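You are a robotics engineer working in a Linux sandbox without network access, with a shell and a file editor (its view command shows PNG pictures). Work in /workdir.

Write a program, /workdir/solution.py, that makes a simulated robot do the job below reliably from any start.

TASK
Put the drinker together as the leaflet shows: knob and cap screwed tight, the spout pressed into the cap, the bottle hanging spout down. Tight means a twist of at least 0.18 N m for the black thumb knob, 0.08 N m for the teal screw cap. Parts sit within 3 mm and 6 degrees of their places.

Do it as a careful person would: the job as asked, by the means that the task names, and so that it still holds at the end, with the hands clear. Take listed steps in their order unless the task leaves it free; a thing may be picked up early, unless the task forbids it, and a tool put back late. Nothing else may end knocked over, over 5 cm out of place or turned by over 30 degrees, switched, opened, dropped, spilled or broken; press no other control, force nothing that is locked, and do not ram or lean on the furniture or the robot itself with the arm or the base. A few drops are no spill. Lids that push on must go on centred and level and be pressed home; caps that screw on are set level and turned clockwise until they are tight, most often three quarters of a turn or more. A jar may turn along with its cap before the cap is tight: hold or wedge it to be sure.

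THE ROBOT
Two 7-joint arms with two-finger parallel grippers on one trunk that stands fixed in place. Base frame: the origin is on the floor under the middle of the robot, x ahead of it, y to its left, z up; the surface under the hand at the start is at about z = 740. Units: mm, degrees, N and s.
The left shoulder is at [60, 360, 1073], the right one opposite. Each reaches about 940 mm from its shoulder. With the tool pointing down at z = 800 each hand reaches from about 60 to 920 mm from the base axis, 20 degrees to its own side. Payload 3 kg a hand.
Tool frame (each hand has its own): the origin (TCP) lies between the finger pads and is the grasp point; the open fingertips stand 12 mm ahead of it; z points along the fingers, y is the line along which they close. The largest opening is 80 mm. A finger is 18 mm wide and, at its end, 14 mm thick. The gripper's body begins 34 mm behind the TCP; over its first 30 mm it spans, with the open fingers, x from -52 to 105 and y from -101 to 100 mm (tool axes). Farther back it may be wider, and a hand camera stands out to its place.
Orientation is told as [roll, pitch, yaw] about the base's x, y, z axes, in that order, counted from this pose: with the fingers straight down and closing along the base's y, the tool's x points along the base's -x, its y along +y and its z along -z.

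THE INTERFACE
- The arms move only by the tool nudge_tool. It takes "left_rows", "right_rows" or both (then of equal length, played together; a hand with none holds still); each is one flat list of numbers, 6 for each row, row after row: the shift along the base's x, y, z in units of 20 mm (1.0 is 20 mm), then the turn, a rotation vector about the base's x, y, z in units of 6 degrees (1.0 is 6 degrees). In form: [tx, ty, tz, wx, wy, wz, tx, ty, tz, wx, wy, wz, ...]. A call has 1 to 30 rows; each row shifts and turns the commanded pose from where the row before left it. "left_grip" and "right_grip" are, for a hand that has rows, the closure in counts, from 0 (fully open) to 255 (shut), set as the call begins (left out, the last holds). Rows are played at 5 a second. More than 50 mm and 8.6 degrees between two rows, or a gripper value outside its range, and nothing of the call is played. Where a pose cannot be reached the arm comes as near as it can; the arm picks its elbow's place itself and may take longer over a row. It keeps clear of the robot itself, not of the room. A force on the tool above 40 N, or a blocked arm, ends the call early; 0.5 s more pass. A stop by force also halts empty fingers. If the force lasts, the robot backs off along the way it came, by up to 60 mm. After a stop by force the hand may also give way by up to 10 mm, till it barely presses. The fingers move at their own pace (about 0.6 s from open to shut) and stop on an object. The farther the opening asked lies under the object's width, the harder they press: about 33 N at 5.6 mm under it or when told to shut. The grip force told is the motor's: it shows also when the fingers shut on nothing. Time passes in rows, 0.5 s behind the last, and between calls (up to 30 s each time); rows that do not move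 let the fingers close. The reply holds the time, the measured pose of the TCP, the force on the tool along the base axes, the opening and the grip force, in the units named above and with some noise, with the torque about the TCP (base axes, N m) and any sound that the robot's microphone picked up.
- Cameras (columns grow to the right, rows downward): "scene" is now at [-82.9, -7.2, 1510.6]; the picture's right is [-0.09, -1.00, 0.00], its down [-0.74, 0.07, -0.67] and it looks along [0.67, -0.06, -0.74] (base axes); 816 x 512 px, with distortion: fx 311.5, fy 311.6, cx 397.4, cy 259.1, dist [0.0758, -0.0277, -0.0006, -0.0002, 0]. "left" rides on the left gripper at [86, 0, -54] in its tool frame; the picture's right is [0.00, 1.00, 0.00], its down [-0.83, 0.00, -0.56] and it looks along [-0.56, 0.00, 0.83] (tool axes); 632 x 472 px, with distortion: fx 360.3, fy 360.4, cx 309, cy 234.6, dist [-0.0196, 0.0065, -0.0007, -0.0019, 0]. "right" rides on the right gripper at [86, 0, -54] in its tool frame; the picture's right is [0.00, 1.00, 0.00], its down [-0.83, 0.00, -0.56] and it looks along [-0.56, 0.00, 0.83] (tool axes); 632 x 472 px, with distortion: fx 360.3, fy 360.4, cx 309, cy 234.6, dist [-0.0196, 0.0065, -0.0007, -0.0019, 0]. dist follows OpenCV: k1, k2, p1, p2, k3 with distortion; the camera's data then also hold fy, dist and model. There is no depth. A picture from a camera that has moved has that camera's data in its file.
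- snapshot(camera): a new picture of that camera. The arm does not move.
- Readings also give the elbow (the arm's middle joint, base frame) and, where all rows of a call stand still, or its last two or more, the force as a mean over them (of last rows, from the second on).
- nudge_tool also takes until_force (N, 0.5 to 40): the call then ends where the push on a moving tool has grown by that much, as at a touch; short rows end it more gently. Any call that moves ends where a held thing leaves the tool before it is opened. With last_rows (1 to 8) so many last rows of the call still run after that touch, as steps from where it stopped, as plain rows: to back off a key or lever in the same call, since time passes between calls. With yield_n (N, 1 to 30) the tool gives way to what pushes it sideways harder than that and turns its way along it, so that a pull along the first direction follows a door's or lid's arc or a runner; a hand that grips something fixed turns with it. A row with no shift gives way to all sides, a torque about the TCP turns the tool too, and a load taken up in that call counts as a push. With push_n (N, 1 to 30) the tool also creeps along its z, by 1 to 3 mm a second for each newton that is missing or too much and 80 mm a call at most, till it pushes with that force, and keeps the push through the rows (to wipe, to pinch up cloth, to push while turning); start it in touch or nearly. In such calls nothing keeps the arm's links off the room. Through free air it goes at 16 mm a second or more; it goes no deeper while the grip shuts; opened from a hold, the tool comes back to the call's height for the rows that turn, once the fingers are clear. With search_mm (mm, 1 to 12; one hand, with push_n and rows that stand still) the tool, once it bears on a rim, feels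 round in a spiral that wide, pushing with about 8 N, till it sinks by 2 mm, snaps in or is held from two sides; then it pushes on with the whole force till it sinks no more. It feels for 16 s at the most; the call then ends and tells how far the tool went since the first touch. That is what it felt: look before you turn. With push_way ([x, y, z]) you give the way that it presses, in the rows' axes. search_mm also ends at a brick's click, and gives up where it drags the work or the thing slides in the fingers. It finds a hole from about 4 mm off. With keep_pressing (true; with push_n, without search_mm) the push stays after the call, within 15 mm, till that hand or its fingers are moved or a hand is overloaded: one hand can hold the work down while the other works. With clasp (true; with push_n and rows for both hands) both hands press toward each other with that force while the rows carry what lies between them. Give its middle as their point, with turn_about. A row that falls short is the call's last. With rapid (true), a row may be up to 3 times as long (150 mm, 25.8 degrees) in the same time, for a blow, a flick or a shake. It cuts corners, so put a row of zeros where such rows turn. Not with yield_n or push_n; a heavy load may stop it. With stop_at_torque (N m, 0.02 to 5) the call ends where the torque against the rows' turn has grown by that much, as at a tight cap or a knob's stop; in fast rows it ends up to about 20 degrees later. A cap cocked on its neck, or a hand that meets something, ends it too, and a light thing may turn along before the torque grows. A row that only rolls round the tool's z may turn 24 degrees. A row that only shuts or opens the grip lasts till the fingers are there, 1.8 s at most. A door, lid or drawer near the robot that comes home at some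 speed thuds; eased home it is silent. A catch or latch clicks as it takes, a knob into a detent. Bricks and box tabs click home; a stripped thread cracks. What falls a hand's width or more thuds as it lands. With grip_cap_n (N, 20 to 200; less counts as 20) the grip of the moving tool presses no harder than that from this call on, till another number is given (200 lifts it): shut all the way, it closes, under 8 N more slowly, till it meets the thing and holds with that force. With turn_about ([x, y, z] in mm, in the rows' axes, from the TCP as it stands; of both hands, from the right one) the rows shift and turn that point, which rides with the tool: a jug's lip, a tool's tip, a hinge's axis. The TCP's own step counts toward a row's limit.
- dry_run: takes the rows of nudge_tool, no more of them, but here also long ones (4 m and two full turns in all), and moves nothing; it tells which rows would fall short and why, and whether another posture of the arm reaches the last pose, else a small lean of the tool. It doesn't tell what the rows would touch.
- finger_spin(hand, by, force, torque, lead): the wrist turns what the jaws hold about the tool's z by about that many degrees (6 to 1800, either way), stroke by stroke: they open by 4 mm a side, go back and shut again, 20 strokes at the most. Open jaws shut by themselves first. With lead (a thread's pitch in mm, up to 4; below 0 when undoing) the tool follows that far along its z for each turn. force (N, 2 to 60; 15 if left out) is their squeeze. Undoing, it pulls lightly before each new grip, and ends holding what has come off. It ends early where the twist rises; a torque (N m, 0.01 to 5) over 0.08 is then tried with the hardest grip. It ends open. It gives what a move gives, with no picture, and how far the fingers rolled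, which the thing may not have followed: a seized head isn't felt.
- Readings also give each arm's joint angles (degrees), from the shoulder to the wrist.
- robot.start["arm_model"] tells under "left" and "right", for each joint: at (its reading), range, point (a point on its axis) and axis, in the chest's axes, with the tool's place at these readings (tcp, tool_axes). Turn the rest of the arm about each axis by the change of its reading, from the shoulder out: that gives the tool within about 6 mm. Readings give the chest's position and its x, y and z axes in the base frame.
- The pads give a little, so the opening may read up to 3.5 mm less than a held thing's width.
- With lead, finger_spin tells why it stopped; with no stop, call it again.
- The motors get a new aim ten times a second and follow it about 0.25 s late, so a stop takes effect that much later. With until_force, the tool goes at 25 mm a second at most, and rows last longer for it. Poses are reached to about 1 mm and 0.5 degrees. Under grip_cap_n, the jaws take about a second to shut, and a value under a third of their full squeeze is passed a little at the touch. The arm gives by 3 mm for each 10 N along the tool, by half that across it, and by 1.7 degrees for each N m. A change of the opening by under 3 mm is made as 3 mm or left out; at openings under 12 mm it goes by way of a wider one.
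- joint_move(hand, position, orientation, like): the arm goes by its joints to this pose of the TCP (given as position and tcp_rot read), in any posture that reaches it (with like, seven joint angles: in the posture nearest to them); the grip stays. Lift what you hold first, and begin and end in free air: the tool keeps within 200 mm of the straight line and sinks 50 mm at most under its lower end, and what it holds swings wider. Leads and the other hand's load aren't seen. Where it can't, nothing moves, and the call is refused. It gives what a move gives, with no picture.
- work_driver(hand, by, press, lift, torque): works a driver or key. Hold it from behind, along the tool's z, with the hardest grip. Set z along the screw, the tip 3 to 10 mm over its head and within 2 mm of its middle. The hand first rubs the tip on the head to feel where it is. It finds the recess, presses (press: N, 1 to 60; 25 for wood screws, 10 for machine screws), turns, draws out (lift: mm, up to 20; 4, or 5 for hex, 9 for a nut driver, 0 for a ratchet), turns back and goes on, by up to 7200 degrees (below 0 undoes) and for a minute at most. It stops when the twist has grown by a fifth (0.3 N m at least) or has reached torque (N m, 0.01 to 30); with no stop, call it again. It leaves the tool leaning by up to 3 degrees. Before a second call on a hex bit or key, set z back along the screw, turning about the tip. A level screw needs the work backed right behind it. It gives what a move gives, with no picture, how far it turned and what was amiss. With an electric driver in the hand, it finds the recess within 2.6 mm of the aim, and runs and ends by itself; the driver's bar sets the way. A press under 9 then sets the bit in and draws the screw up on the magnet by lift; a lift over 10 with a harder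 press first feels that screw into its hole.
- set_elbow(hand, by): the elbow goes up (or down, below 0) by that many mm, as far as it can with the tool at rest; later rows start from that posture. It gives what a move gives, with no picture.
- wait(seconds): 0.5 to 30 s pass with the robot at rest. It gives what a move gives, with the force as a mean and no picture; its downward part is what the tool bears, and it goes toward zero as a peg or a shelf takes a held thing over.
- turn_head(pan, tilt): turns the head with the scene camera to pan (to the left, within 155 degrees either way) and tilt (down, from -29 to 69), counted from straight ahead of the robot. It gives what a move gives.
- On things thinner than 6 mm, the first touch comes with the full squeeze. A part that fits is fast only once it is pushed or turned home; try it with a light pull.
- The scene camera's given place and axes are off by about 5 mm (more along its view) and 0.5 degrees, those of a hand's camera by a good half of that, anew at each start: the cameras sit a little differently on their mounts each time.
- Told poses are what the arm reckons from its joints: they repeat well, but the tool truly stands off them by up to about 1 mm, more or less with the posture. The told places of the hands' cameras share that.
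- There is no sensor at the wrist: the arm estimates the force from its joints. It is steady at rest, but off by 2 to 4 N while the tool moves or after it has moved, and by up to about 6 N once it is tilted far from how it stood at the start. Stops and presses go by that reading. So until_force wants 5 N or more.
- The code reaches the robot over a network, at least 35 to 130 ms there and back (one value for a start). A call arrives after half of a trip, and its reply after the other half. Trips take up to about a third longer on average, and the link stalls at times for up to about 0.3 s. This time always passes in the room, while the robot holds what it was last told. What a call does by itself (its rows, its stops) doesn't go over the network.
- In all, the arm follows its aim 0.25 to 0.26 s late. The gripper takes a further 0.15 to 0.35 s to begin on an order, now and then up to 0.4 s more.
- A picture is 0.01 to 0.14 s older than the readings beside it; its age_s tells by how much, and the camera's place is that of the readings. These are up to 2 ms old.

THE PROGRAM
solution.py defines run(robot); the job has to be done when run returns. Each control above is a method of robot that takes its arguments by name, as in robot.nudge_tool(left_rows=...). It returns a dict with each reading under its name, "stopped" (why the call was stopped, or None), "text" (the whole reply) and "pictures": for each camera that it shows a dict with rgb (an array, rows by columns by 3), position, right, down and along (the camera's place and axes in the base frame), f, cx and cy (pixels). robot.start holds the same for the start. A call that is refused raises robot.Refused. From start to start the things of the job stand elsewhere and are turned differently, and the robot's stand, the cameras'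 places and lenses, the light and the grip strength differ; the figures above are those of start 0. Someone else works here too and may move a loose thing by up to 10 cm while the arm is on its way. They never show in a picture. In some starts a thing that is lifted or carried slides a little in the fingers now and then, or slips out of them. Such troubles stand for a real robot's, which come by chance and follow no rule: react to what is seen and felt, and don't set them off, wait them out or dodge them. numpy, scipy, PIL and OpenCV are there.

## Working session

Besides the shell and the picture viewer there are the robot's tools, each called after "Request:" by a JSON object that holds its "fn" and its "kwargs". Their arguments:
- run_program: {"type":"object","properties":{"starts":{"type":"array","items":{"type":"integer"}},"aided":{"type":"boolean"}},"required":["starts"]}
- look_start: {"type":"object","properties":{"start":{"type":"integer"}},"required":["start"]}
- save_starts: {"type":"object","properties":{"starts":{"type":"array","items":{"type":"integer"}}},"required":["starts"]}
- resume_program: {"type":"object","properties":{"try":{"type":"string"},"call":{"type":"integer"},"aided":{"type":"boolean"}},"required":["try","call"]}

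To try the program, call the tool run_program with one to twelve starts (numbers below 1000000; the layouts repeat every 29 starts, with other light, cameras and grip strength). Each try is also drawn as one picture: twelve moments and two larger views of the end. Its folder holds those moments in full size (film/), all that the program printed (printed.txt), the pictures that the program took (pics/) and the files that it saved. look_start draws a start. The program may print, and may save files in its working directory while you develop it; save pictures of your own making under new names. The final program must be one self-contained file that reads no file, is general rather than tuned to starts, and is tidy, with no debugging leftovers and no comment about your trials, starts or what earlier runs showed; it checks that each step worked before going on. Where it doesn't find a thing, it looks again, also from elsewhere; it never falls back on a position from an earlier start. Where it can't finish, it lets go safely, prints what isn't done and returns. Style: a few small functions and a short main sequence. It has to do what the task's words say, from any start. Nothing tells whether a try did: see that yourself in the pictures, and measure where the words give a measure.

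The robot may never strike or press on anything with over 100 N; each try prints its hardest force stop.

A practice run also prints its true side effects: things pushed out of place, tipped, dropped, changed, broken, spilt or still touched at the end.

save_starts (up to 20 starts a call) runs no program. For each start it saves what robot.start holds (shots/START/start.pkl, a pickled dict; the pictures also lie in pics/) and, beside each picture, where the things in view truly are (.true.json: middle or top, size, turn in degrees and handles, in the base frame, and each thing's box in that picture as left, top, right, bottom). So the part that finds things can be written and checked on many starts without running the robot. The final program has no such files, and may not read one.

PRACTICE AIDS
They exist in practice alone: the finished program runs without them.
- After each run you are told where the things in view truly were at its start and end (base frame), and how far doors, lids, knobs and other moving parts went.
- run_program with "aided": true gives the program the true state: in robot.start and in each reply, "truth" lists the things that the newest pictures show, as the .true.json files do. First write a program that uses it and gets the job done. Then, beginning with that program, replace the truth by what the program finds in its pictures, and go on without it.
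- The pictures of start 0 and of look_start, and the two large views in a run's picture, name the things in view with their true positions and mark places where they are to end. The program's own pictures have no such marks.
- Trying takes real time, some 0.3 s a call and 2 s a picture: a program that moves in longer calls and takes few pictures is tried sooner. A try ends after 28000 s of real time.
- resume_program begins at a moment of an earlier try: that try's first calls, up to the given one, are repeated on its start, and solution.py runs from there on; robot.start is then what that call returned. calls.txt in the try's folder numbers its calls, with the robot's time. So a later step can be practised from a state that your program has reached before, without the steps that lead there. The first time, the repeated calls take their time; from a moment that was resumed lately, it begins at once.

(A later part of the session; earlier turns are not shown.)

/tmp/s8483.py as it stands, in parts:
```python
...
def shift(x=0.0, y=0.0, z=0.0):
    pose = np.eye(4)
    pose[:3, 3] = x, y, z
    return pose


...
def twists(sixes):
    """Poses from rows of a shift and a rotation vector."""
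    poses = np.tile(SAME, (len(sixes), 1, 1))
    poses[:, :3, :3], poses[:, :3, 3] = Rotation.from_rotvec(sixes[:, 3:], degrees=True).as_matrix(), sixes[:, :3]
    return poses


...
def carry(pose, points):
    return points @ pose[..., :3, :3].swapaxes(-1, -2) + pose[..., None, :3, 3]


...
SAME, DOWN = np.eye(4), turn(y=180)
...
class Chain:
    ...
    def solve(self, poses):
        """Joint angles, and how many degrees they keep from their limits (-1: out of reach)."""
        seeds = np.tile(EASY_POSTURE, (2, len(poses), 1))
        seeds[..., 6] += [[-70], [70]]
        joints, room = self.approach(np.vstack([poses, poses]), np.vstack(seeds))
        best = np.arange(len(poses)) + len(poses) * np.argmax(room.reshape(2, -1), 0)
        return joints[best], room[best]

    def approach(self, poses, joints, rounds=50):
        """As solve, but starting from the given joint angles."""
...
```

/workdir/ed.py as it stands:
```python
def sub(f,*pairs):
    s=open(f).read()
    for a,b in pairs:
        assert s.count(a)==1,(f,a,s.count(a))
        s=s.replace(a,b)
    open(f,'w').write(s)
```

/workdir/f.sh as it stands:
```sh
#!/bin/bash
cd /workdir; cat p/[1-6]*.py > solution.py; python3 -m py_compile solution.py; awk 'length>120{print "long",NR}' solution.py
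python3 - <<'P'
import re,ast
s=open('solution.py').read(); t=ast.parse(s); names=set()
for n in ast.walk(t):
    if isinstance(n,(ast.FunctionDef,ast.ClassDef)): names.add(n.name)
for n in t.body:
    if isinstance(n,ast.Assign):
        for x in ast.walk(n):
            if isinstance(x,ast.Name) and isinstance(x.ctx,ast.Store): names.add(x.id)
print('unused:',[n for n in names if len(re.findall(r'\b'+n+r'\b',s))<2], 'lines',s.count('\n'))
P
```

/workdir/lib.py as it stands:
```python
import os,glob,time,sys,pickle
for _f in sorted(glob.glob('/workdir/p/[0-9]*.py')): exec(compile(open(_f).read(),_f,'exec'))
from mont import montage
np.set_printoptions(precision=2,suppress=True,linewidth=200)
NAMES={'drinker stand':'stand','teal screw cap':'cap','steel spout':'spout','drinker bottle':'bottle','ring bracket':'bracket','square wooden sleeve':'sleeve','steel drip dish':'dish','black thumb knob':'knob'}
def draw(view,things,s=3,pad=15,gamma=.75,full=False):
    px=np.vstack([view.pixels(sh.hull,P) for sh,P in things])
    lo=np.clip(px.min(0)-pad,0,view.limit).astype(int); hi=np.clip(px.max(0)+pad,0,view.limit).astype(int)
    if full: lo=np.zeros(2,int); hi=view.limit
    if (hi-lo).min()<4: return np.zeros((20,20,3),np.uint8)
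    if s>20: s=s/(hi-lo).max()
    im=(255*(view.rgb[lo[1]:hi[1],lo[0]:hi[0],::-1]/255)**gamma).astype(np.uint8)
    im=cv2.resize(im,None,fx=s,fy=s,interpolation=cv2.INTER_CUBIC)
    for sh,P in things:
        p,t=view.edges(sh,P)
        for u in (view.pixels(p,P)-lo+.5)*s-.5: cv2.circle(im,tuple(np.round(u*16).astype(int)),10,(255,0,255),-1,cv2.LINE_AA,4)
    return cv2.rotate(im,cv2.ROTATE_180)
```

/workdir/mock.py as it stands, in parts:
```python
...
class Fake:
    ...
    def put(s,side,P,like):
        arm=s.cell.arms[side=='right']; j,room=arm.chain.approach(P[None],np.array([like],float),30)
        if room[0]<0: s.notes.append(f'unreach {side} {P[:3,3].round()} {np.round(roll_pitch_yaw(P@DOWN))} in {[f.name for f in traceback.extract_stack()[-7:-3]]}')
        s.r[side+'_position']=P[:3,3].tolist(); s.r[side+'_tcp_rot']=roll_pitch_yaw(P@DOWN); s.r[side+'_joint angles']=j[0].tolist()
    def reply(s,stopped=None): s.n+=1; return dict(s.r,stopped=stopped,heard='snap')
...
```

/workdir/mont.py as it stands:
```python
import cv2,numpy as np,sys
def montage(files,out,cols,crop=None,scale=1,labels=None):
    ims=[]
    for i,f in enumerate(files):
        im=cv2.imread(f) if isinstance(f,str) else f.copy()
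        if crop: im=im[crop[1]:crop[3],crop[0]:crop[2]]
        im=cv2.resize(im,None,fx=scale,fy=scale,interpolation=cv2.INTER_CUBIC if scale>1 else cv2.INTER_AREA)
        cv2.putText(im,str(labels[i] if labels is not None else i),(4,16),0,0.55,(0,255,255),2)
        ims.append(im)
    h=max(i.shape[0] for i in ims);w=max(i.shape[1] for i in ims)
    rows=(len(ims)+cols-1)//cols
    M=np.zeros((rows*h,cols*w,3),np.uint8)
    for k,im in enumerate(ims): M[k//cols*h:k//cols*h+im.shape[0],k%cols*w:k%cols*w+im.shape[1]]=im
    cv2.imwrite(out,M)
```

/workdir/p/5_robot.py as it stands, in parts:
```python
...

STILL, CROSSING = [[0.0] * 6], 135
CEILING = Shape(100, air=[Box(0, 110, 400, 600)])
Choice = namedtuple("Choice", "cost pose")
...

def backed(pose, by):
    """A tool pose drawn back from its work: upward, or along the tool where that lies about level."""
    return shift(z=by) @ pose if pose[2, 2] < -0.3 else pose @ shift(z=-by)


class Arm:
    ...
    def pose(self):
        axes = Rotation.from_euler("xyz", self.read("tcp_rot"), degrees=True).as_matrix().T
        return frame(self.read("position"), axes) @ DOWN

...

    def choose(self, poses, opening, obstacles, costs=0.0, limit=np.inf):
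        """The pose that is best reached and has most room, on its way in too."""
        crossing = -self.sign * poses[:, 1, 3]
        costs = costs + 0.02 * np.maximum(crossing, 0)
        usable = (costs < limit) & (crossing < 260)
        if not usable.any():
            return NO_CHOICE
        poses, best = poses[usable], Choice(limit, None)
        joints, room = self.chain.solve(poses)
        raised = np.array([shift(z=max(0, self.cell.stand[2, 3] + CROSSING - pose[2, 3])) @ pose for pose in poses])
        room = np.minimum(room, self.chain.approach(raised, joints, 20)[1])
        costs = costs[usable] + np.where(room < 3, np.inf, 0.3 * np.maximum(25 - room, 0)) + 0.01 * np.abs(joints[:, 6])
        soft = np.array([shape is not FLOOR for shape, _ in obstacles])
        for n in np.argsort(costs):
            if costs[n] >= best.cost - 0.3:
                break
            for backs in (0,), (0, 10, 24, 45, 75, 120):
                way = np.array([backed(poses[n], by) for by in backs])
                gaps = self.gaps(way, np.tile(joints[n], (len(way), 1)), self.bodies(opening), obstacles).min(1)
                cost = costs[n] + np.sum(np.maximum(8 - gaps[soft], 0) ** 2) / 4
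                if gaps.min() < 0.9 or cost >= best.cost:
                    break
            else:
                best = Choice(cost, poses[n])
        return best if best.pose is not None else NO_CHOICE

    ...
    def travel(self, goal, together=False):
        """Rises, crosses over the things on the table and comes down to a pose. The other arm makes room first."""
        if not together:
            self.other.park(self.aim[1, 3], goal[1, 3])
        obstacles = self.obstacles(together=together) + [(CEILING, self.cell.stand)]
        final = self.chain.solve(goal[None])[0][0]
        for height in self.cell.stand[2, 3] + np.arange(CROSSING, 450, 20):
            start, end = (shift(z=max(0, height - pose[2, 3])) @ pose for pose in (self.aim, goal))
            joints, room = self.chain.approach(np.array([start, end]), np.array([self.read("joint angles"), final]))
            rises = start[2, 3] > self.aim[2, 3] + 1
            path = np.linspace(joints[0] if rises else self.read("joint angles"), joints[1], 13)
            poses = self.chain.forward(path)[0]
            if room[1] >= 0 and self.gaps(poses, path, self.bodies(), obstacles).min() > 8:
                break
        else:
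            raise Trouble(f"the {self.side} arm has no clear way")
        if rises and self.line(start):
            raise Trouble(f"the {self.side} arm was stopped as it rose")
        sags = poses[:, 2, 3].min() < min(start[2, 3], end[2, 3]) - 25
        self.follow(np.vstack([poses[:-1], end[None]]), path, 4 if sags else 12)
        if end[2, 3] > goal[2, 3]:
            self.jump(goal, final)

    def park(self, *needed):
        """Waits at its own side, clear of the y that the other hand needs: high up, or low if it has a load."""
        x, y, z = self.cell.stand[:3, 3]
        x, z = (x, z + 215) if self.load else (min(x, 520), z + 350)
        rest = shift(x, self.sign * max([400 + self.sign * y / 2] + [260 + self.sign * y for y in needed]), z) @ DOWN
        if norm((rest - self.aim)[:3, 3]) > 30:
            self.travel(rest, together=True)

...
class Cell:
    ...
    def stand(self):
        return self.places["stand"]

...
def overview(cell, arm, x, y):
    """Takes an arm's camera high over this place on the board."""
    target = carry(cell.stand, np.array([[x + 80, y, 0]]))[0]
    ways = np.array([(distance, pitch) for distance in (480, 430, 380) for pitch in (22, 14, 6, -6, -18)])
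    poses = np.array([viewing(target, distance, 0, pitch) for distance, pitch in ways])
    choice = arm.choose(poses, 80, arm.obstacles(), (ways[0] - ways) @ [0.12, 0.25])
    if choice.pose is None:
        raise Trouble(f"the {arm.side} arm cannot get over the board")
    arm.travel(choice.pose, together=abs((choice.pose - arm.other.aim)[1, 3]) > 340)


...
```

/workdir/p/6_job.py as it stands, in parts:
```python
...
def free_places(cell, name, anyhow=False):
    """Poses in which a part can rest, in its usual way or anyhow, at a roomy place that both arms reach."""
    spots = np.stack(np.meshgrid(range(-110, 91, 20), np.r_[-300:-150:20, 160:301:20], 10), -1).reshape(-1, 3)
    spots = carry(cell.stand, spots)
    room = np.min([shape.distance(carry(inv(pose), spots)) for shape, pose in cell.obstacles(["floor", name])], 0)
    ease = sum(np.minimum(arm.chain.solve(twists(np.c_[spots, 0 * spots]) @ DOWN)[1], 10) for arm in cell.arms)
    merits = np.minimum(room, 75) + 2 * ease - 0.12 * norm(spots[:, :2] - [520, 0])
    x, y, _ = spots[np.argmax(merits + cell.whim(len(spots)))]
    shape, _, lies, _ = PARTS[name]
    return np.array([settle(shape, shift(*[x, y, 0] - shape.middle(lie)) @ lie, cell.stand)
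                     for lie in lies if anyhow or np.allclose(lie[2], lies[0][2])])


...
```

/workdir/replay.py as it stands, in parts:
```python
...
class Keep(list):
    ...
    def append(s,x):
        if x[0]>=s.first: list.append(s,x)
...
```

```bash
cd /workdir && python3 - <<'E'
from ed import sub
sub('p/5_robot.py',('''    def choose(self, poses, opening, obstacles, costs=0.0, limit=np.inf):
        """The pose that is best reached and has most room, on its way in too."""
        crossing = -self.sign * poses[:, 1, 3]
        costs = costs + 0.02 * np.maximum(crossing, 0)
        usable = (costs < limit) & (crossing < 260)
''','''    def may_go(self, poses):
        """Which poses leave the other arm a place to wait that is well within the table."""
        return max(self.sign * self.cell.stand[1, 3], 0) - self.sign * poses[:, 1, 3] < MOST_CROSSING

    def choose(self, poses, opening, obstacles, costs=0.0, limit=np.inf):
        """The pose that is best reached and has most room, on its way in too."""
        costs = costs + 0.02 * np.maximum(-self.sign * poses[:, 1, 3], 0)
        usable = (costs < limit) & self.may_go(poses)
'''),
('STILL, CROSSING = [[0.0] * 6], 135\n','STILL = [[0.0] * 6]\nTRAVEL_HEIGHT, MOST_CROSSING, ARMS_APART = 135, 265, 260\n'),
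('self.cell.stand[2, 3] + CROSSING - pose[2, 3])) @ pose for pose in poses])','lowest - pose[2, 3])) @ pose for pose in poses])'),
('''        raised = np.array([shift(z=max(0, lowest - pose[2, 3])) @ pose for pose in poses])
        room = np.minimum(room, self.chain.approach(raised, joints, 20)[1])
''','''        high = np.array([raised(pose, self.cell.stand[2, 3] + TRAVEL_HEIGHT) for pose in poses])
        room = np.minimum(room, self.chain.approach(high, joints, 20)[1])
'''),
('np.arange(CROSSING, 450, 20)','np.arange(TRAVEL_HEIGHT, 450, 20)'),
('start, end = (shift(z=max(0, height - pose[2, 3])) @ pose for pose in (self.aim, goal))','start, end = raised(self.aim, height), raised(goal, height)'),
('''def backed(pose, by):''','''def raised(pose, height):
    return shift(z=max(0, height - pose[2, 3])) @ pose


def backed(pose, by):'''),
('''        rest = shift(x, self.sign * max([400 + self.sign * y / 2] + [260 + self.sign * y for y in needed]), z) @ DOWN
''','''        out = max([400 + self.sign * y / 2] + [ARMS_APART + self.sign * other for other in needed])
        rest = shift(x, self.sign * out, z) @ DOWN
'''),
('''    target = carry(cell.stand, np.array([[x + 80, y, 0]]))[0]
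''','''    target = carry(cell.stand, np.array([[x + 80, y, 0]]))[0]
    target[1] = arm.sign * max(arm.sign * target[1], -140)
'''))
sub('p/6_job.py',('''    ease = sum(np.minimum(arm.chain.solve(twists(np.c_[spots, 0 * spots]) @ DOWN)[1], 10) for arm in cell.arms)
''','''    tools = twists(np.c_[spots, 0 * spots]) @ DOWN
    ease = sum(np.minimum(arm.chain.solve(tools)[1], 10) * arm.may_go(tools) for arm in cell.arms)
'''))
E
./f.sh; python3 - <<'E'
from ed import sub
sub('/workdir/mock.py',("        s.r[side+'_position']=","        if abs(P[1,3]-s.cell.stand[1,3])>545: s.notes.append(f'T:wall {P[1,3]-s.cell.stand[1,3]:.0f}')\n        s.r[side+'_position']="))
E
export OMP_NUM_THREADS=1; (timeout 570 python3 mock.py 200 230 > m0.txt 2>&1 &) ; timeout 570 python3 mock.py 230 260 > m1.txt 2>&1; cat m0.txt m1.txt | wc -l;  cat m0.txt m1.txt | grep -E 'T:|FAIL|unreach|Error|: [3-9]' | cut -c1-300 | head -30
```

```text
unused: ['run'] lines 1557
26
```

```bash
cd /workdir && cat m0.txt m1.txt | cut -c1-110 | head -30; ps aux | grep -c 'python3 mock'; cp solution.py final_v2.py; export OMP_NUM_THREADS=1; (timeout 1700 python3 mock.py 260 330 > m0.txt 2>&1 &) ; (timeout 1700 python3 mock.py 330 400 > m1.txt 2>&1 &)
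```

```text
200 [473.  60.] OK 207 45s {'re-spout': 1}
201 [523. 110.] OK 188 39s 
202 [523. -40.] OK 208 45s {'re-cap': 1}
203 [523.  60.] OK 223 45s {'re-knob': 1, 're-spout': 1}
204 [623.  10.] OK 185 37s 
205 [573. 110.] OK 185 28s 
206 [573. 110.] OK 204 44s {'re-spout': 1}
207 [473. -40.] OK 225 56s {'re-cap': 1, 're-spout': 1}
208 [673. 110.] OK 222 40s {'re-cap': 1, 're-spout': 1}
209 [623. -40.] OK 193 36s 
210 [523.  60.] OK 185 32s 
211 [523.  10.] OK 185 38s 
212 [473.  10.] OK 220 55s {'re-bottle': 1, 're-spout': 1}
230 [573. -90.] OK 208 52s {'re-spout': 1}
231 [523.  10.] OK 204 45s {'re-spout': 1}
232 [623.  10.] OK 184 31s 
233 [473. -90.] OK 229 58s {'re-knob': 1, 're-bottle': 1}
234 [573. 110.] OK 201 40s {'re-spout': 1}
235 [623.  10.] OK 203 39s {'re-bottle': 1}
236 [573. 110.] OK 186 36s 
237 [623.  10.] OK 210 37s {'re-bottle': 1}
238 [623.  10.] OK 203 44s {'re-bottle': 1}
239 [623. -90.] OK 188 36s 
240 [673.  60.] OK 205 44s {'re-bottle': 1}
241 [573. -40.] OK 206 39s {'re-spout': 1}
242 [623. -90.] OK 212 55s {'re-bottle': 1}
1
```

Request:
{"fn": "run_program", "kwargs": {"starts": [232,233,242,245,247,249,250,252,255,257,259,260]}}

```text
start 232: the program ran to its end; ended at 982 s after 428 calls; force stops 0; side effects: none; picture: runs/031_start232/film.png
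truly, at the start (base frame, mm): steel drip dish middle [686.0, 183.0, 764.0], turned -135.0 degrees; square wooden sleeve middle [541.0, 263.0, 785.0], turned 131.0 degrees; ring bracket middle [526.0, 191.0, 773.0], turned 78.0 degrees; drinker bottle middle [448.0, -219.0, 807.0], turned 101.0 degrees; black thumb knob middle [688.0, -54.0, 765.0], turned 35.0 degrees; teal screw cap middle [631.0, -295.0, 769.0], turned 88.0 degrees; steel spout middle [590.0, -360.0, 765.0], turned -142.0 degrees; drinker stand middle [573.0, -40.0, 814.0], turned -90.0 degrees; drinker kit board middle [573.0, -40.0, 759.0], turned -90.0 degrees; drinker leaflet middle [875.0, -81.0, 873.0], turned -96.0 degrees
truly, at the end (base frame, mm): steel drip dish middle [557.0, -39.0, 778.0], turned 90.0 degrees; square wooden sleeve middle [611.0, -41.0, 799.0], turned 89.0 degrees; ring bracket middle [578.0, -41.0, 843.0], turned -90.0 degrees; drinker bottle middle [557.0, -41.0, 889.0], turned -170.0 degrees; black thumb knob middle [611.0, -40.0, 867.0], turned 8.0 degrees; steel spout middle [557.0, -41.0, 815.0], turned 80.0 degrees
The drinker is put together.

start 233: the program ran to its end; ended at 1015 s after 417 calls; force stops 0; side effects: none; picture: runs/031_start233/film.png
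truly, at the start (base frame, mm): steel drip dish middle [434.0, 132.0, 764.0], turned 58.0 degrees; square wooden sleeve middle [404.0, -116.0, 785.0], turned -90.0 degrees; ring bracket middle [592.0, 301.0, 766.0], turned -96.0 degrees; drinker bottle middle [461.0, -187.0, 807.0], turned -41.0 degrees; black thumb knob middle [619.0, -47.0, 765.0], turned -31.0 degrees; teal screw cap middle [388.0, 47.0, 769.0], turned 22.0 degrees; steel spout middle [658.0, -209.0, 765.0], turned 23.0 degrees; drinker stand middle [523.0, -40.0, 814.0], turned -90.0 degrees; drinker kit board middle [523.0, -40.0, 759.0], turned -90.0 degrees; drinker leaflet middle [832.0, -20.0, 873.0], turned -96.0 degrees
truly, at the end (base frame, mm): steel drip dish middle [507.0, -40.0, 778.0], turned -84.0 degrees; square wooden sleeve middle [561.0, -40.0, 799.0], turned -180.0 degrees; ring bracket middle [528.0, -40.0, 843.0], turned -90.0 degrees; drinker bottle middle [507.0, -40.0, 889.0], turned -32.0 degrees; black thumb knob middle [561.0, -40.0, 867.0], turned -45.0 degrees; steel spout middle [507.0, -40.0, 815.0], turned 117.0 degrees
Trouble: the dish is no longer where it was
The drinker is put together.

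start 242: the program ran to its end; ended at 1091 s after 466 calls; force stops 0; side effects: none; picture: runs/031_start242/film.png
truly, at the start (base frame, mm): steel drip dish middle [497.0, 190.0, 764.0], turned 45.0 degrees; square wooden sleeve middle [735.0, 271.0, 752.0], turned 88.0 degrees; ring bracket middle [383.0, 187.0, 766.0], turned 176.0 degrees; drinker bottle middle [540.0, -165.0, 807.0], turned -61.0 degrees; black thumb knob middle [656.0, 87.0, 765.0], turned -88.0 degrees; teal screw cap middle [623.0, -264.0, 769.0], turned -27.0 degrees; steel spout middle [662.0, 35.0, 765.0], turned 170.0 degrees; drinker stand middle [523.0, 10.0, 814.0], turned -90.0 degrees; drinker kit board middle [523.0, 10.0, 759.0], turned -90.0 degrees; drinker leaflet middle [834.0, -4.0, 873.0], turned -93.0 degrees
truly, at the end (base frame, mm): steel drip dish middle [506.0, 10.0, 778.0], turned -77.0 degrees; ring bracket middle [528.0, 10.0, 843.0], turned -91.0 degrees; drinker bottle middle [507.0, 11.0, 889.0], turned 48.0 degrees; teal screw cap middle [507.0, 11.0, 840.0], turned -57.0 degrees; steel spout middle [507.0, 11.0, 815.0], turned -118.0 degrees
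Trouble: the other hand cannot take the sleeve
Trouble: the cap is no longer where it was
The drinker is put together.

start 245: the program ran to its end; ended at 1007 s after 435 calls; force stops 0; side effects: none; picture: runs/031_start245/film.png
truly, at the start (base frame, mm): steel drip dish middle [511.0, -6.0, 764.0], turned -171.0 degrees; square wooden sleeve middle [538.0, 214.0, 785.0], turned -132.0 degrees; ring bracket middle [803.0, 235.0, 758.0], turned 97.0 degrees; drinker bottle middle [749.0, -49.0, 807.0], turned 101.0 degrees; black thumb knob middle [488.0, 65.0, 765.0], turned -121.0 degrees; teal screw cap middle [671.0, -246.0, 769.0], turned 93.0 degrees; steel spout middle [495.0, -95.0, 765.0], turned -61.0 degrees; drinker stand middle [623.0, -40.0, 814.0], turned -90.0 degrees; drinker kit board middle [623.0, -40.0, 759.0], turned -90.0 degrees
truly, at the end (base frame, mm): steel drip dish middle [607.0, -40.0, 778.0], turned -68.0 degrees; square wooden sleeve middle [661.0, -41.0, 799.0], turned -1.0 degrees; ring bracket middle [628.0, -40.0, 843.0], turned -91.0 degrees; drinker bottle middle [608.0, -39.0, 889.0], turned -137.0 degrees; black thumb knob middle [661.0, -41.0, 867.0], turned -177.0 degrees; steel spout middle [608.0, -39.0, 815.0], turned 114.0 degrees
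The drinker is put together.

start 247: the program ran to its end; ended at 953 s after 402 calls; force stops 0; side effects: none; picture: runs/031_start247/film.png
truly, at the start (base frame, mm): steel drip dish middle [502.0, -82.0, 764.0], turned -36.0 degrees; square wooden sleeve middle [757.0, -50.0, 785.0], turned -125.0 degrees; ring bracket middle [596.0, 189.0, 766.0], turned 57.0 degrees; drinker bottle middle [571.0, -255.0, 807.0], turned 53.0 degrees; black thumb knob middle [719.0, 15.0, 765.0], turned -61.0 degrees; teal screw cap middle [572.0, -192.0, 769.0], turned -117.0 degrees; steel spout middle [739.0, 100.0, 765.0], turned -162.0 degrees; drinker stand middle [623.0, 60.0, 814.0], turned -90.0 degrees; drinker kit board middle [623.0, 60.0, 759.0], turned -90.0 degrees
truly, at the end (base frame, mm): steel drip dish middle [608.0, 60.0, 778.0], turned 38.0 degrees; square wooden sleeve middle [662.0, 60.0, 799.0], turned 180.0 degrees; ring bracket middle [629.0, 60.0, 843.0], turned -90.0 degrees; drinker bottle middle [608.0, 60.0, 889.0], turned 92.0 degrees; black thumb knob middle [661.0, 60.0, 867.0], turned 66.0 degrees; teal screw cap middle [608.0, 60.0, 840.0], turned -70.0 degrees; steel spout middle [608.0, 60.0, 815.0], turned -79.0 degrees
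The drinker is put together.

start 249: the program ran to its end; ended at 977 s after 428 calls; force stops 0; side effects: none; picture: runs/031_start249/film.png
truly, at the start (base frame, mm): steel drip dish middle [794.0, -52.0, 764.0], turned -39.0 degrees; square wooden sleeve middle [610.0, 320.0, 785.0], turned 160.0 degrees; ring bracket middle [697.0, 359.0, 766.0], turned -151.0 degrees; drinker bottle middle [538.0, 90.0, 807.0], turned 147.0 degrees; black thumb knob middle [812.0, 31.0, 765.0], turned -99.0 degrees; teal screw cap middle [760.0, -284.0, 769.0], turned 143.0 degrees; steel spout middle [696.0, -167.0, 765.0], turned -47.0 degrees; drinker stand middle [673.0, 10.0, 814.0], turned -90.0 degrees; drinker kit board middle [673.0, 10.0, 759.0], turned -90.0 degrees
truly, at the end (base frame, mm): steel drip dish middle [657.0, 10.0, 778.0], turned 95.0 degrees; square wooden sleeve middle [711.0, 9.0, 799.0], turned -91.0 degrees; ring bracket middle [678.0, 10.0, 843.0], turned -91.0 degrees; drinker bottle middle [658.0, 10.0, 889.0], turned -171.0 degrees; black thumb knob middle [711.0, 10.0, 867.0], turned -154.0 degrees; steel spout middle [658.0, 10.0, 815.0], turned 179.0 degrees
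The drinker is put together.

start 250: the program ran to its end; ended at 965 s after 426 calls; force stops 0; side effects: none; picture: runs/031_start250/film.png
truly, at the start (base frame, mm): steel drip dish middle [571.0, 176.0, 764.0], turned -108.0 degrees; square wooden sleeve middle [434.0, -29.0, 785.0], turned -95.0 degrees; ring bracket middle [658.0, 353.0, 766.0], turned -97.0 degrees; drinker bottle middle [577.0, -128.0, 807.0], turned -86.0 degrees; black thumb knob middle [577.0, 349.0, 765.0], turned 2.0 degrees; teal screw cap middle [705.0, -125.0, 769.0], turned 90.0 degrees; steel spout middle [704.0, 80.0, 765.0], turned 11.0 degrees; drinker stand middle [573.0, 60.0, 814.0], turned -90.0 degrees; drinker kit board middle [573.0, 60.0, 759.0], turned -90.0 degrees; drinker leaflet middle [871.0, 100.0, 873.0], turned -98.0 degrees
truly, at the end (base frame, mm): steel drip dish middle [557.0, 61.0, 778.0], turned 131.0 degrees; square wooden sleeve middle [611.0, 59.0, 799.0], turned -91.0 degrees; ring bracket middle [578.0, 60.0, 843.0], turned -91.0 degrees; drinker bottle middle [557.0, 61.0, 889.0], turned -139.0 degrees; black thumb knob middle [611.0, 59.0, 867.0], turned -64.0 degrees; teal screw cap middle [557.0, 61.0, 840.0], turned 47.0 degrees; steel spout middle [557.0, 61.0, 815.0], turned -81.0 degrees
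The drinker is put together.

start 252: the program ran to its end; ended at 984 s after 429 calls; force stops 0; side effects: none; picture: runs/031_start252/film.png
truly, at the start (base frame, mm): steel drip dish middle [516.0, 236.0, 764.0], turned 99.0 degrees; square wooden sleeve middle [501.0, 93.0, 785.0], turned 42.0 degrees; ring bracket middle [657.0, 386.0, 769.0], turned -68.0 degrees; drinker bottle middle [681.0, -204.0, 807.0], turned 65.0 degrees; black thumb knob middle [541.0, 402.0, 765.0], turned -128.0 degrees; teal screw cap middle [578.0, -205.0, 769.0], turned -139.0 degrees; steel spout middle [568.0, 8.0, 765.0], turned -59.0 degrees; drinker stand middle [623.0, 110.0, 814.0], turned -90.0 degrees; drinker kit board middle [623.0, 110.0, 759.0], turned -90.0 degrees; drinker leaflet middle [911.0, 225.0, 873.0], turned -95.0 degrees
truly, at the end (base frame, mm): steel drip dish middle [607.0, 110.0, 778.0], turned -7.0 degrees; square wooden sleeve middle [661.0, 109.0, 799.0], turned -1.0 degrees; ring bracket middle [628.0, 110.0, 843.0], turned -91.0 degrees; drinker bottle middle [608.0, 111.0, 889.0], turned 122.0 degrees; black thumb knob middle [661.0, 109.0, 867.0], turned 161.0 degrees; teal screw cap middle [608.0, 111.0, 840.0], turned -54.0 degrees; steel spout middle [608.0, 111.0, 815.0], turned -79.0 degrees
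The drinker is put together.

start 255: the program ran to its end; ended at 1004 s after 427 calls; force stops 0; side effects: none; picture: runs/031_start255/film.png
truly, at the start (base frame, mm): steel drip dish middle [397.0, 2.0, 764.0], turned 62.0 degrees; square wooden sleeve middle [666.0, 203.0, 785.0], turned 123.0 degrees; ring bracket middle [553.0, 359.0, 766.0], turned 75.0 degrees; drinker bottle middle [385.0, 90.0, 807.0], turned -47.0 degrees; black thumb knob middle [667.0, -121.0, 765.0], turned -111.0 degrees; teal screw cap middle [481.0, -180.0, 769.0], turned -134.0 degrees; steel spout middle [431.0, -258.0, 765.0], turned 119.0 degrees; drinker stand middle [523.0, 10.0, 814.0], turned -90.0 degrees; drinker kit board middle [523.0, 10.0, 759.0], turned -90.0 degrees; drinker leaflet middle [820.0, -14.0, 873.0], turned -83.0 degrees
truly, at the end (base frame, mm): steel drip dish middle [507.0, 10.0, 778.0], turned 136.0 degrees; ring bracket middle [528.0, 10.0, 843.0], turned -91.0 degrees; drinker bottle middle [507.0, 11.0, 889.0], turned 57.0 degrees; black thumb knob middle [561.0, 9.0, 867.0], turned -133.0 degrees; steel spout middle [507.0, 11.0, 815.0], turned 137.0 degrees
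The drinker is put together.

start 257: the program ran to its end; ended at 1168 s after 522 calls; force stops 0; side effects: none; picture: runs/031_start257/film.png
truly, at the start (base frame, mm): steel drip dish middle [588.0, 74.0, 764.0], turned -156.0 degrees; square wooden sleeve middle [464.0, 219.0, 785.0], turned -131.0 degrees; ring bracket middle [319.0, 174.0, 760.0], turned -59.0 degrees; drinker bottle middle [325.0, -13.0, 807.0], turned 147.0 degrees; black thumb knob middle [418.0, 295.0, 765.0], turned 83.0 degrees; teal screw cap middle [355.0, -146.0, 769.0], turned -134.0 degrees; steel spout middle [504.0, -112.0, 765.0], turned 67.0 degrees; drinker stand middle [473.0, 10.0, 814.0], turned -90.0 degrees; drinker kit board middle [473.0, 10.0, 759.0], turned -90.0 degrees; drinker leaflet middle [762.0, 99.0, 873.0], turned -91.0 degrees
truly, at the end (base frame, mm): steel drip dish middle [457.0, 11.0, 778.0], turned 85.0 degrees; square wooden sleeve middle [511.0, 10.0, 799.0], turned -91.0 degrees; ring bracket middle [478.0, 11.0, 843.0], turned -91.0 degrees; drinker bottle middle [458.0, 10.0, 889.0], turned 168.0 degrees; black thumb knob middle [511.0, 10.0, 867.0], turned 15.0 degrees; steel spout middle [458.0, 10.0, 815.0], turned 132.0 degrees
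The drinker is put together.

start 259: the program ran to its end; ended at 865 s after 367 calls; force stops 0; side effects: none; picture: runs/031_start259/film.png
truly, at the start (base frame, mm): steel drip dish middle [682.0, 0.0, 764.0], turned 162.0 degrees; square wooden sleeve middle [629.0, 380.0, 785.0], turned 87.0 degrees; ring bracket middle [544.0, 198.0, 766.0], turned 54.0 degrees; drinker bottle middle [609.0, -272.0, 807.0], turned 45.0 degrees; black thumb knob middle [546.0, -34.0, 765.0], turned -113.0 degrees; teal screw cap middle [634.0, -109.0, 769.0], turned 135.0 degrees; steel spout middle [507.0, -188.0, 765.0], turned -164.0 degrees; drinker stand middle [573.0, 60.0, 814.0], turned -90.0 degrees; drinker kit board middle [573.0, 60.0, 759.0], turned -90.0 degrees; drinker leaflet middle [889.0, 39.0, 873.0], turned -97.0 degrees
truly, at the end (base frame, mm): steel drip dish middle [558.0, 60.0, 778.0], turned -64.0 degrees; ring bracket middle [578.0, 60.0, 843.0], turned -91.0 degrees; drinker bottle middle [557.0, 61.0, 889.0], turned -133.0 degrees; black thumb knob middle [611.0, 60.0, 867.0], turned 145.0 degrees; steel spout middle [557.0, 61.0, 815.0], turned 180.0 degrees
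The drinker is put together.

start 260: the program ran to its end; ended at 1007 s after 429 calls; force stops 0; side effects: none; picture: runs/031_start260/film.png
truly, at the start (base frame, mm): steel drip dish middle [611.0, 73.0, 764.0], turned 146.0 degrees; square wooden sleeve middle [493.0, 10.0, 785.0], turned -45.0 degrees; ring bracket middle [451.0, 208.0, 773.0], turned 88.0 degrees; drinker bottle middle [653.0, -281.0, 807.0], turned -20.0 degrees; black thumb knob middle [667.0, -19.0, 765.0], turned -112.0 degrees; teal screw cap middle [599.0, -358.0, 769.0], turned 122.0 degrees; steel spout middle [405.0, -312.0, 765.0], turned 30.0 degrees; drinker stand middle [523.0, -90.0, 814.0], turned -90.0 degrees; drinker kit board middle [523.0, -90.0, 759.0], turned -90.0 degrees; drinker leaflet middle [817.0, -5.0, 873.0], turned -96.0 degrees
truly, at the end (base frame, mm): steel drip dish middle [508.0, -89.0, 778.0], turned 26.0 degrees; square wooden sleeve middle [561.0, -91.0, 799.0], turned -91.0 degrees; ring bracket middle [528.0, -90.0, 843.0], turned -91.0 degrees; drinker bottle middle [507.0, -90.0, 889.0], turned -27.0 degrees; black thumb knob middle [561.0, -91.0, 867.0], turned -123.0 degrees; steel spout middle [507.0, -90.0, 815.0], turned 115.0 degrees
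The drinker is put together.
```

```bash
cd /workdir && cat m0.txt m1.txt | wc -l;  cat m0.txt m1.txt | grep -E 'T:|FAIL|unreach|Error|: [3-9]' | cut -c1-300 | head -30; cat > ends.py <<'E'
import cv2,glob,sys,numpy as np
from mont import montage
ims=[];lab=[]
for d in sorted(glob.glob(f'runs/{sys.argv[1]}_*')):
    fs=sorted((f for f in glob.glob(d+'/pics/*.png') if 'scene' not in f),key=lambda f:int(f.split('/')[-1].split('_')[0]))
    im=cv2.imread(fs[-1]); ims.append(cv2.rotate(im[90:380,170:460],cv2.ROTATE_180)); lab.append(d.split('start')[1])
montage(ims,'v/a.png',4,labels=lab)
E
python3 ends.py 031
```

```text
30
340 [473. 110.] OK 208 91s {'re-spout': 1, "unreach right [ 440.  -84. 1138.] [ 30.  -0. -90.] in ['press_spout', 'withdraw', 'line', 'play']": 1}
341 [673.  60.] OK 186 58s {"unreach right [ 779.   -9. 1012.] [ 0. -0. 20.] in ['hold_out', 'travel', 'line', 'play']": 1}
```

View /workdir/v/a.png

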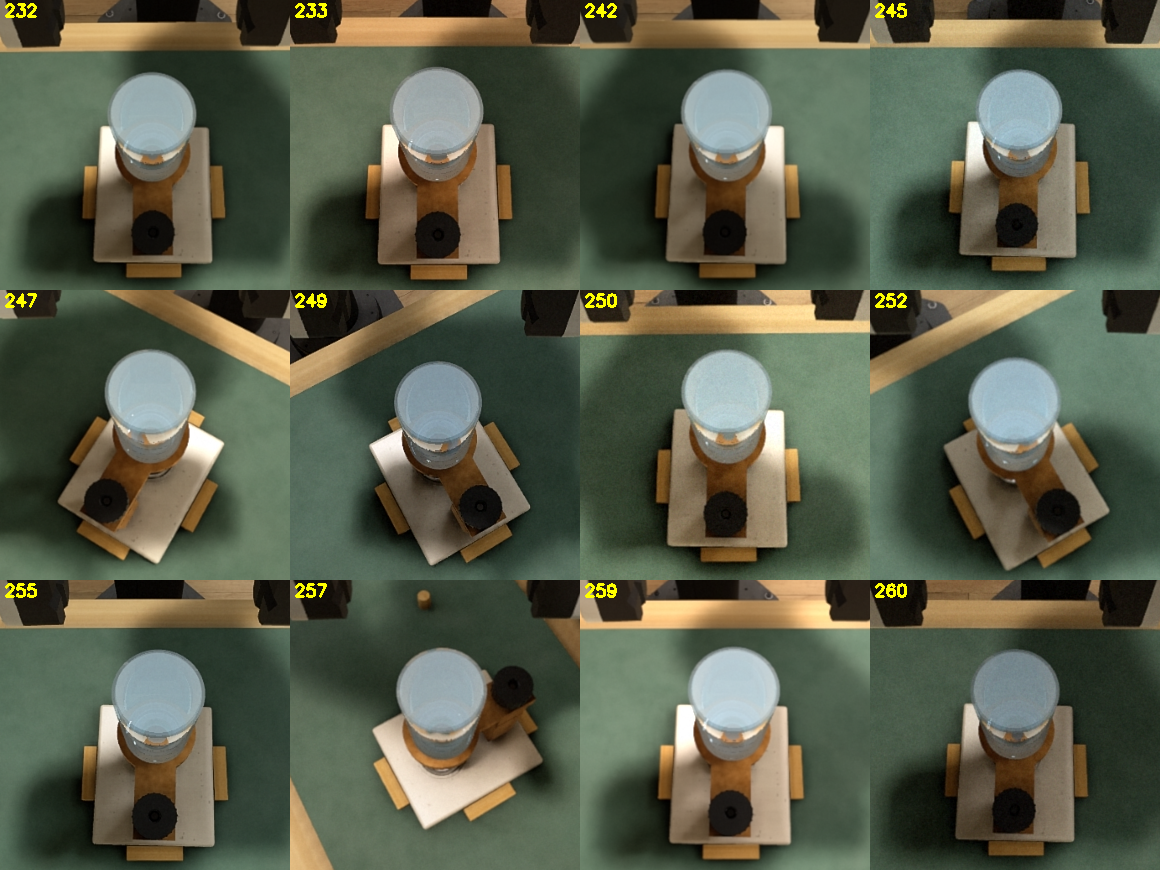

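```bash
cd /workdir && cmp solution.py final_v2.py && echo same && wc -l solution.py && grep -n -i -E "open\(|pickle|imwrite|truth|np\.load|np\.save" solution.py | head; tail -60 solution.py
```

```text
same
1557 solution.py
    holder = cell.holder("shut bottle") or withdraw(hold_both_ends(cell, "shut bottle"))
    arm = fetch(cell, "spout", None, [grasp for grasp in PARTS["spout"].grasps if grasp.pose[2, 0] < -0.99][:1])
    hold_out(holder)
    push_in(arm, holder.load_pose)
    join(holder, "whole bottle", "shut bottle", "spout")
    withdraw(arm)


STEPS = {
    "find the kit": get_bearings,
    "set the dish into its ring": partial(fit_part, "dish", shift(RING_X, 0, BASE_TOP), [19], "stand"),
    "slide the sleeve over the post": partial(fit_part, "sleeve", shift(POST_X, 0, BASE_TOP), [108], "stand"),
    "set the bracket on the post": partial(fit_part, "bracket", shift(POST_X, 0, SLEEVE_TOP), [52], "stand"),
    "screw the knob tight": screw_knob,
    "screw the cap tight": screw_cap,
    "press the spout into the cap": press_spout,
    "hang the bottle": partial(fit_part, "whole bottle", shift(RING_X - POST_X, 0, BRACKET_TOP - SLEEVE_TOP + SHOULDER)
                               @ DOWN, [75, 33], "bracket"),
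}


def free_hands(cell, keep_bottle=True):
    """Opens and draws back the empty hands, and sets down what the others hold."""
    for arm in cell.arms:
        arm.aim = arm.pose
        if not arm.load:
            arm.grip(arm.read("opening") + PLAY)
            if norm((arm.pose - arm.other.pose)[:3, 3]) < 180 and arm.other.load:
                arm.line(backed(arm.aim, 110))
    for arm in sorted(cell.arms, key=lambda arm: arm.by_foot):
        if arm.load and not (keep_bottle and arm.by_foot):
            set_down(arm, anyhow=True)


def persist(cell, step):
    """Tries a step until it works; returns whether it did."""
    for cell.attempt in range(ATTEMPTS):
        try:
            if cell.attempt:
                free_hands(cell)
            step(cell)
            return True
        except Trouble as trouble:
            print(f"Trouble: {trouble}")
    return False


def retire(cell):
    free_hands(cell, keep_bottle=False)
    for arm in cell.arms:
        arm.park()


def run(robot):
    cell, todo = Cell(robot), list(STEPS)
    while todo and persist(cell, STEPS[todo[0]]):
        todo.pop(0)
    if not persist(cell, retire):
        todo.append("clear the hands")
    print("Not done: " + ", ".join(todo) if todo else "The drinker is put together.")
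```

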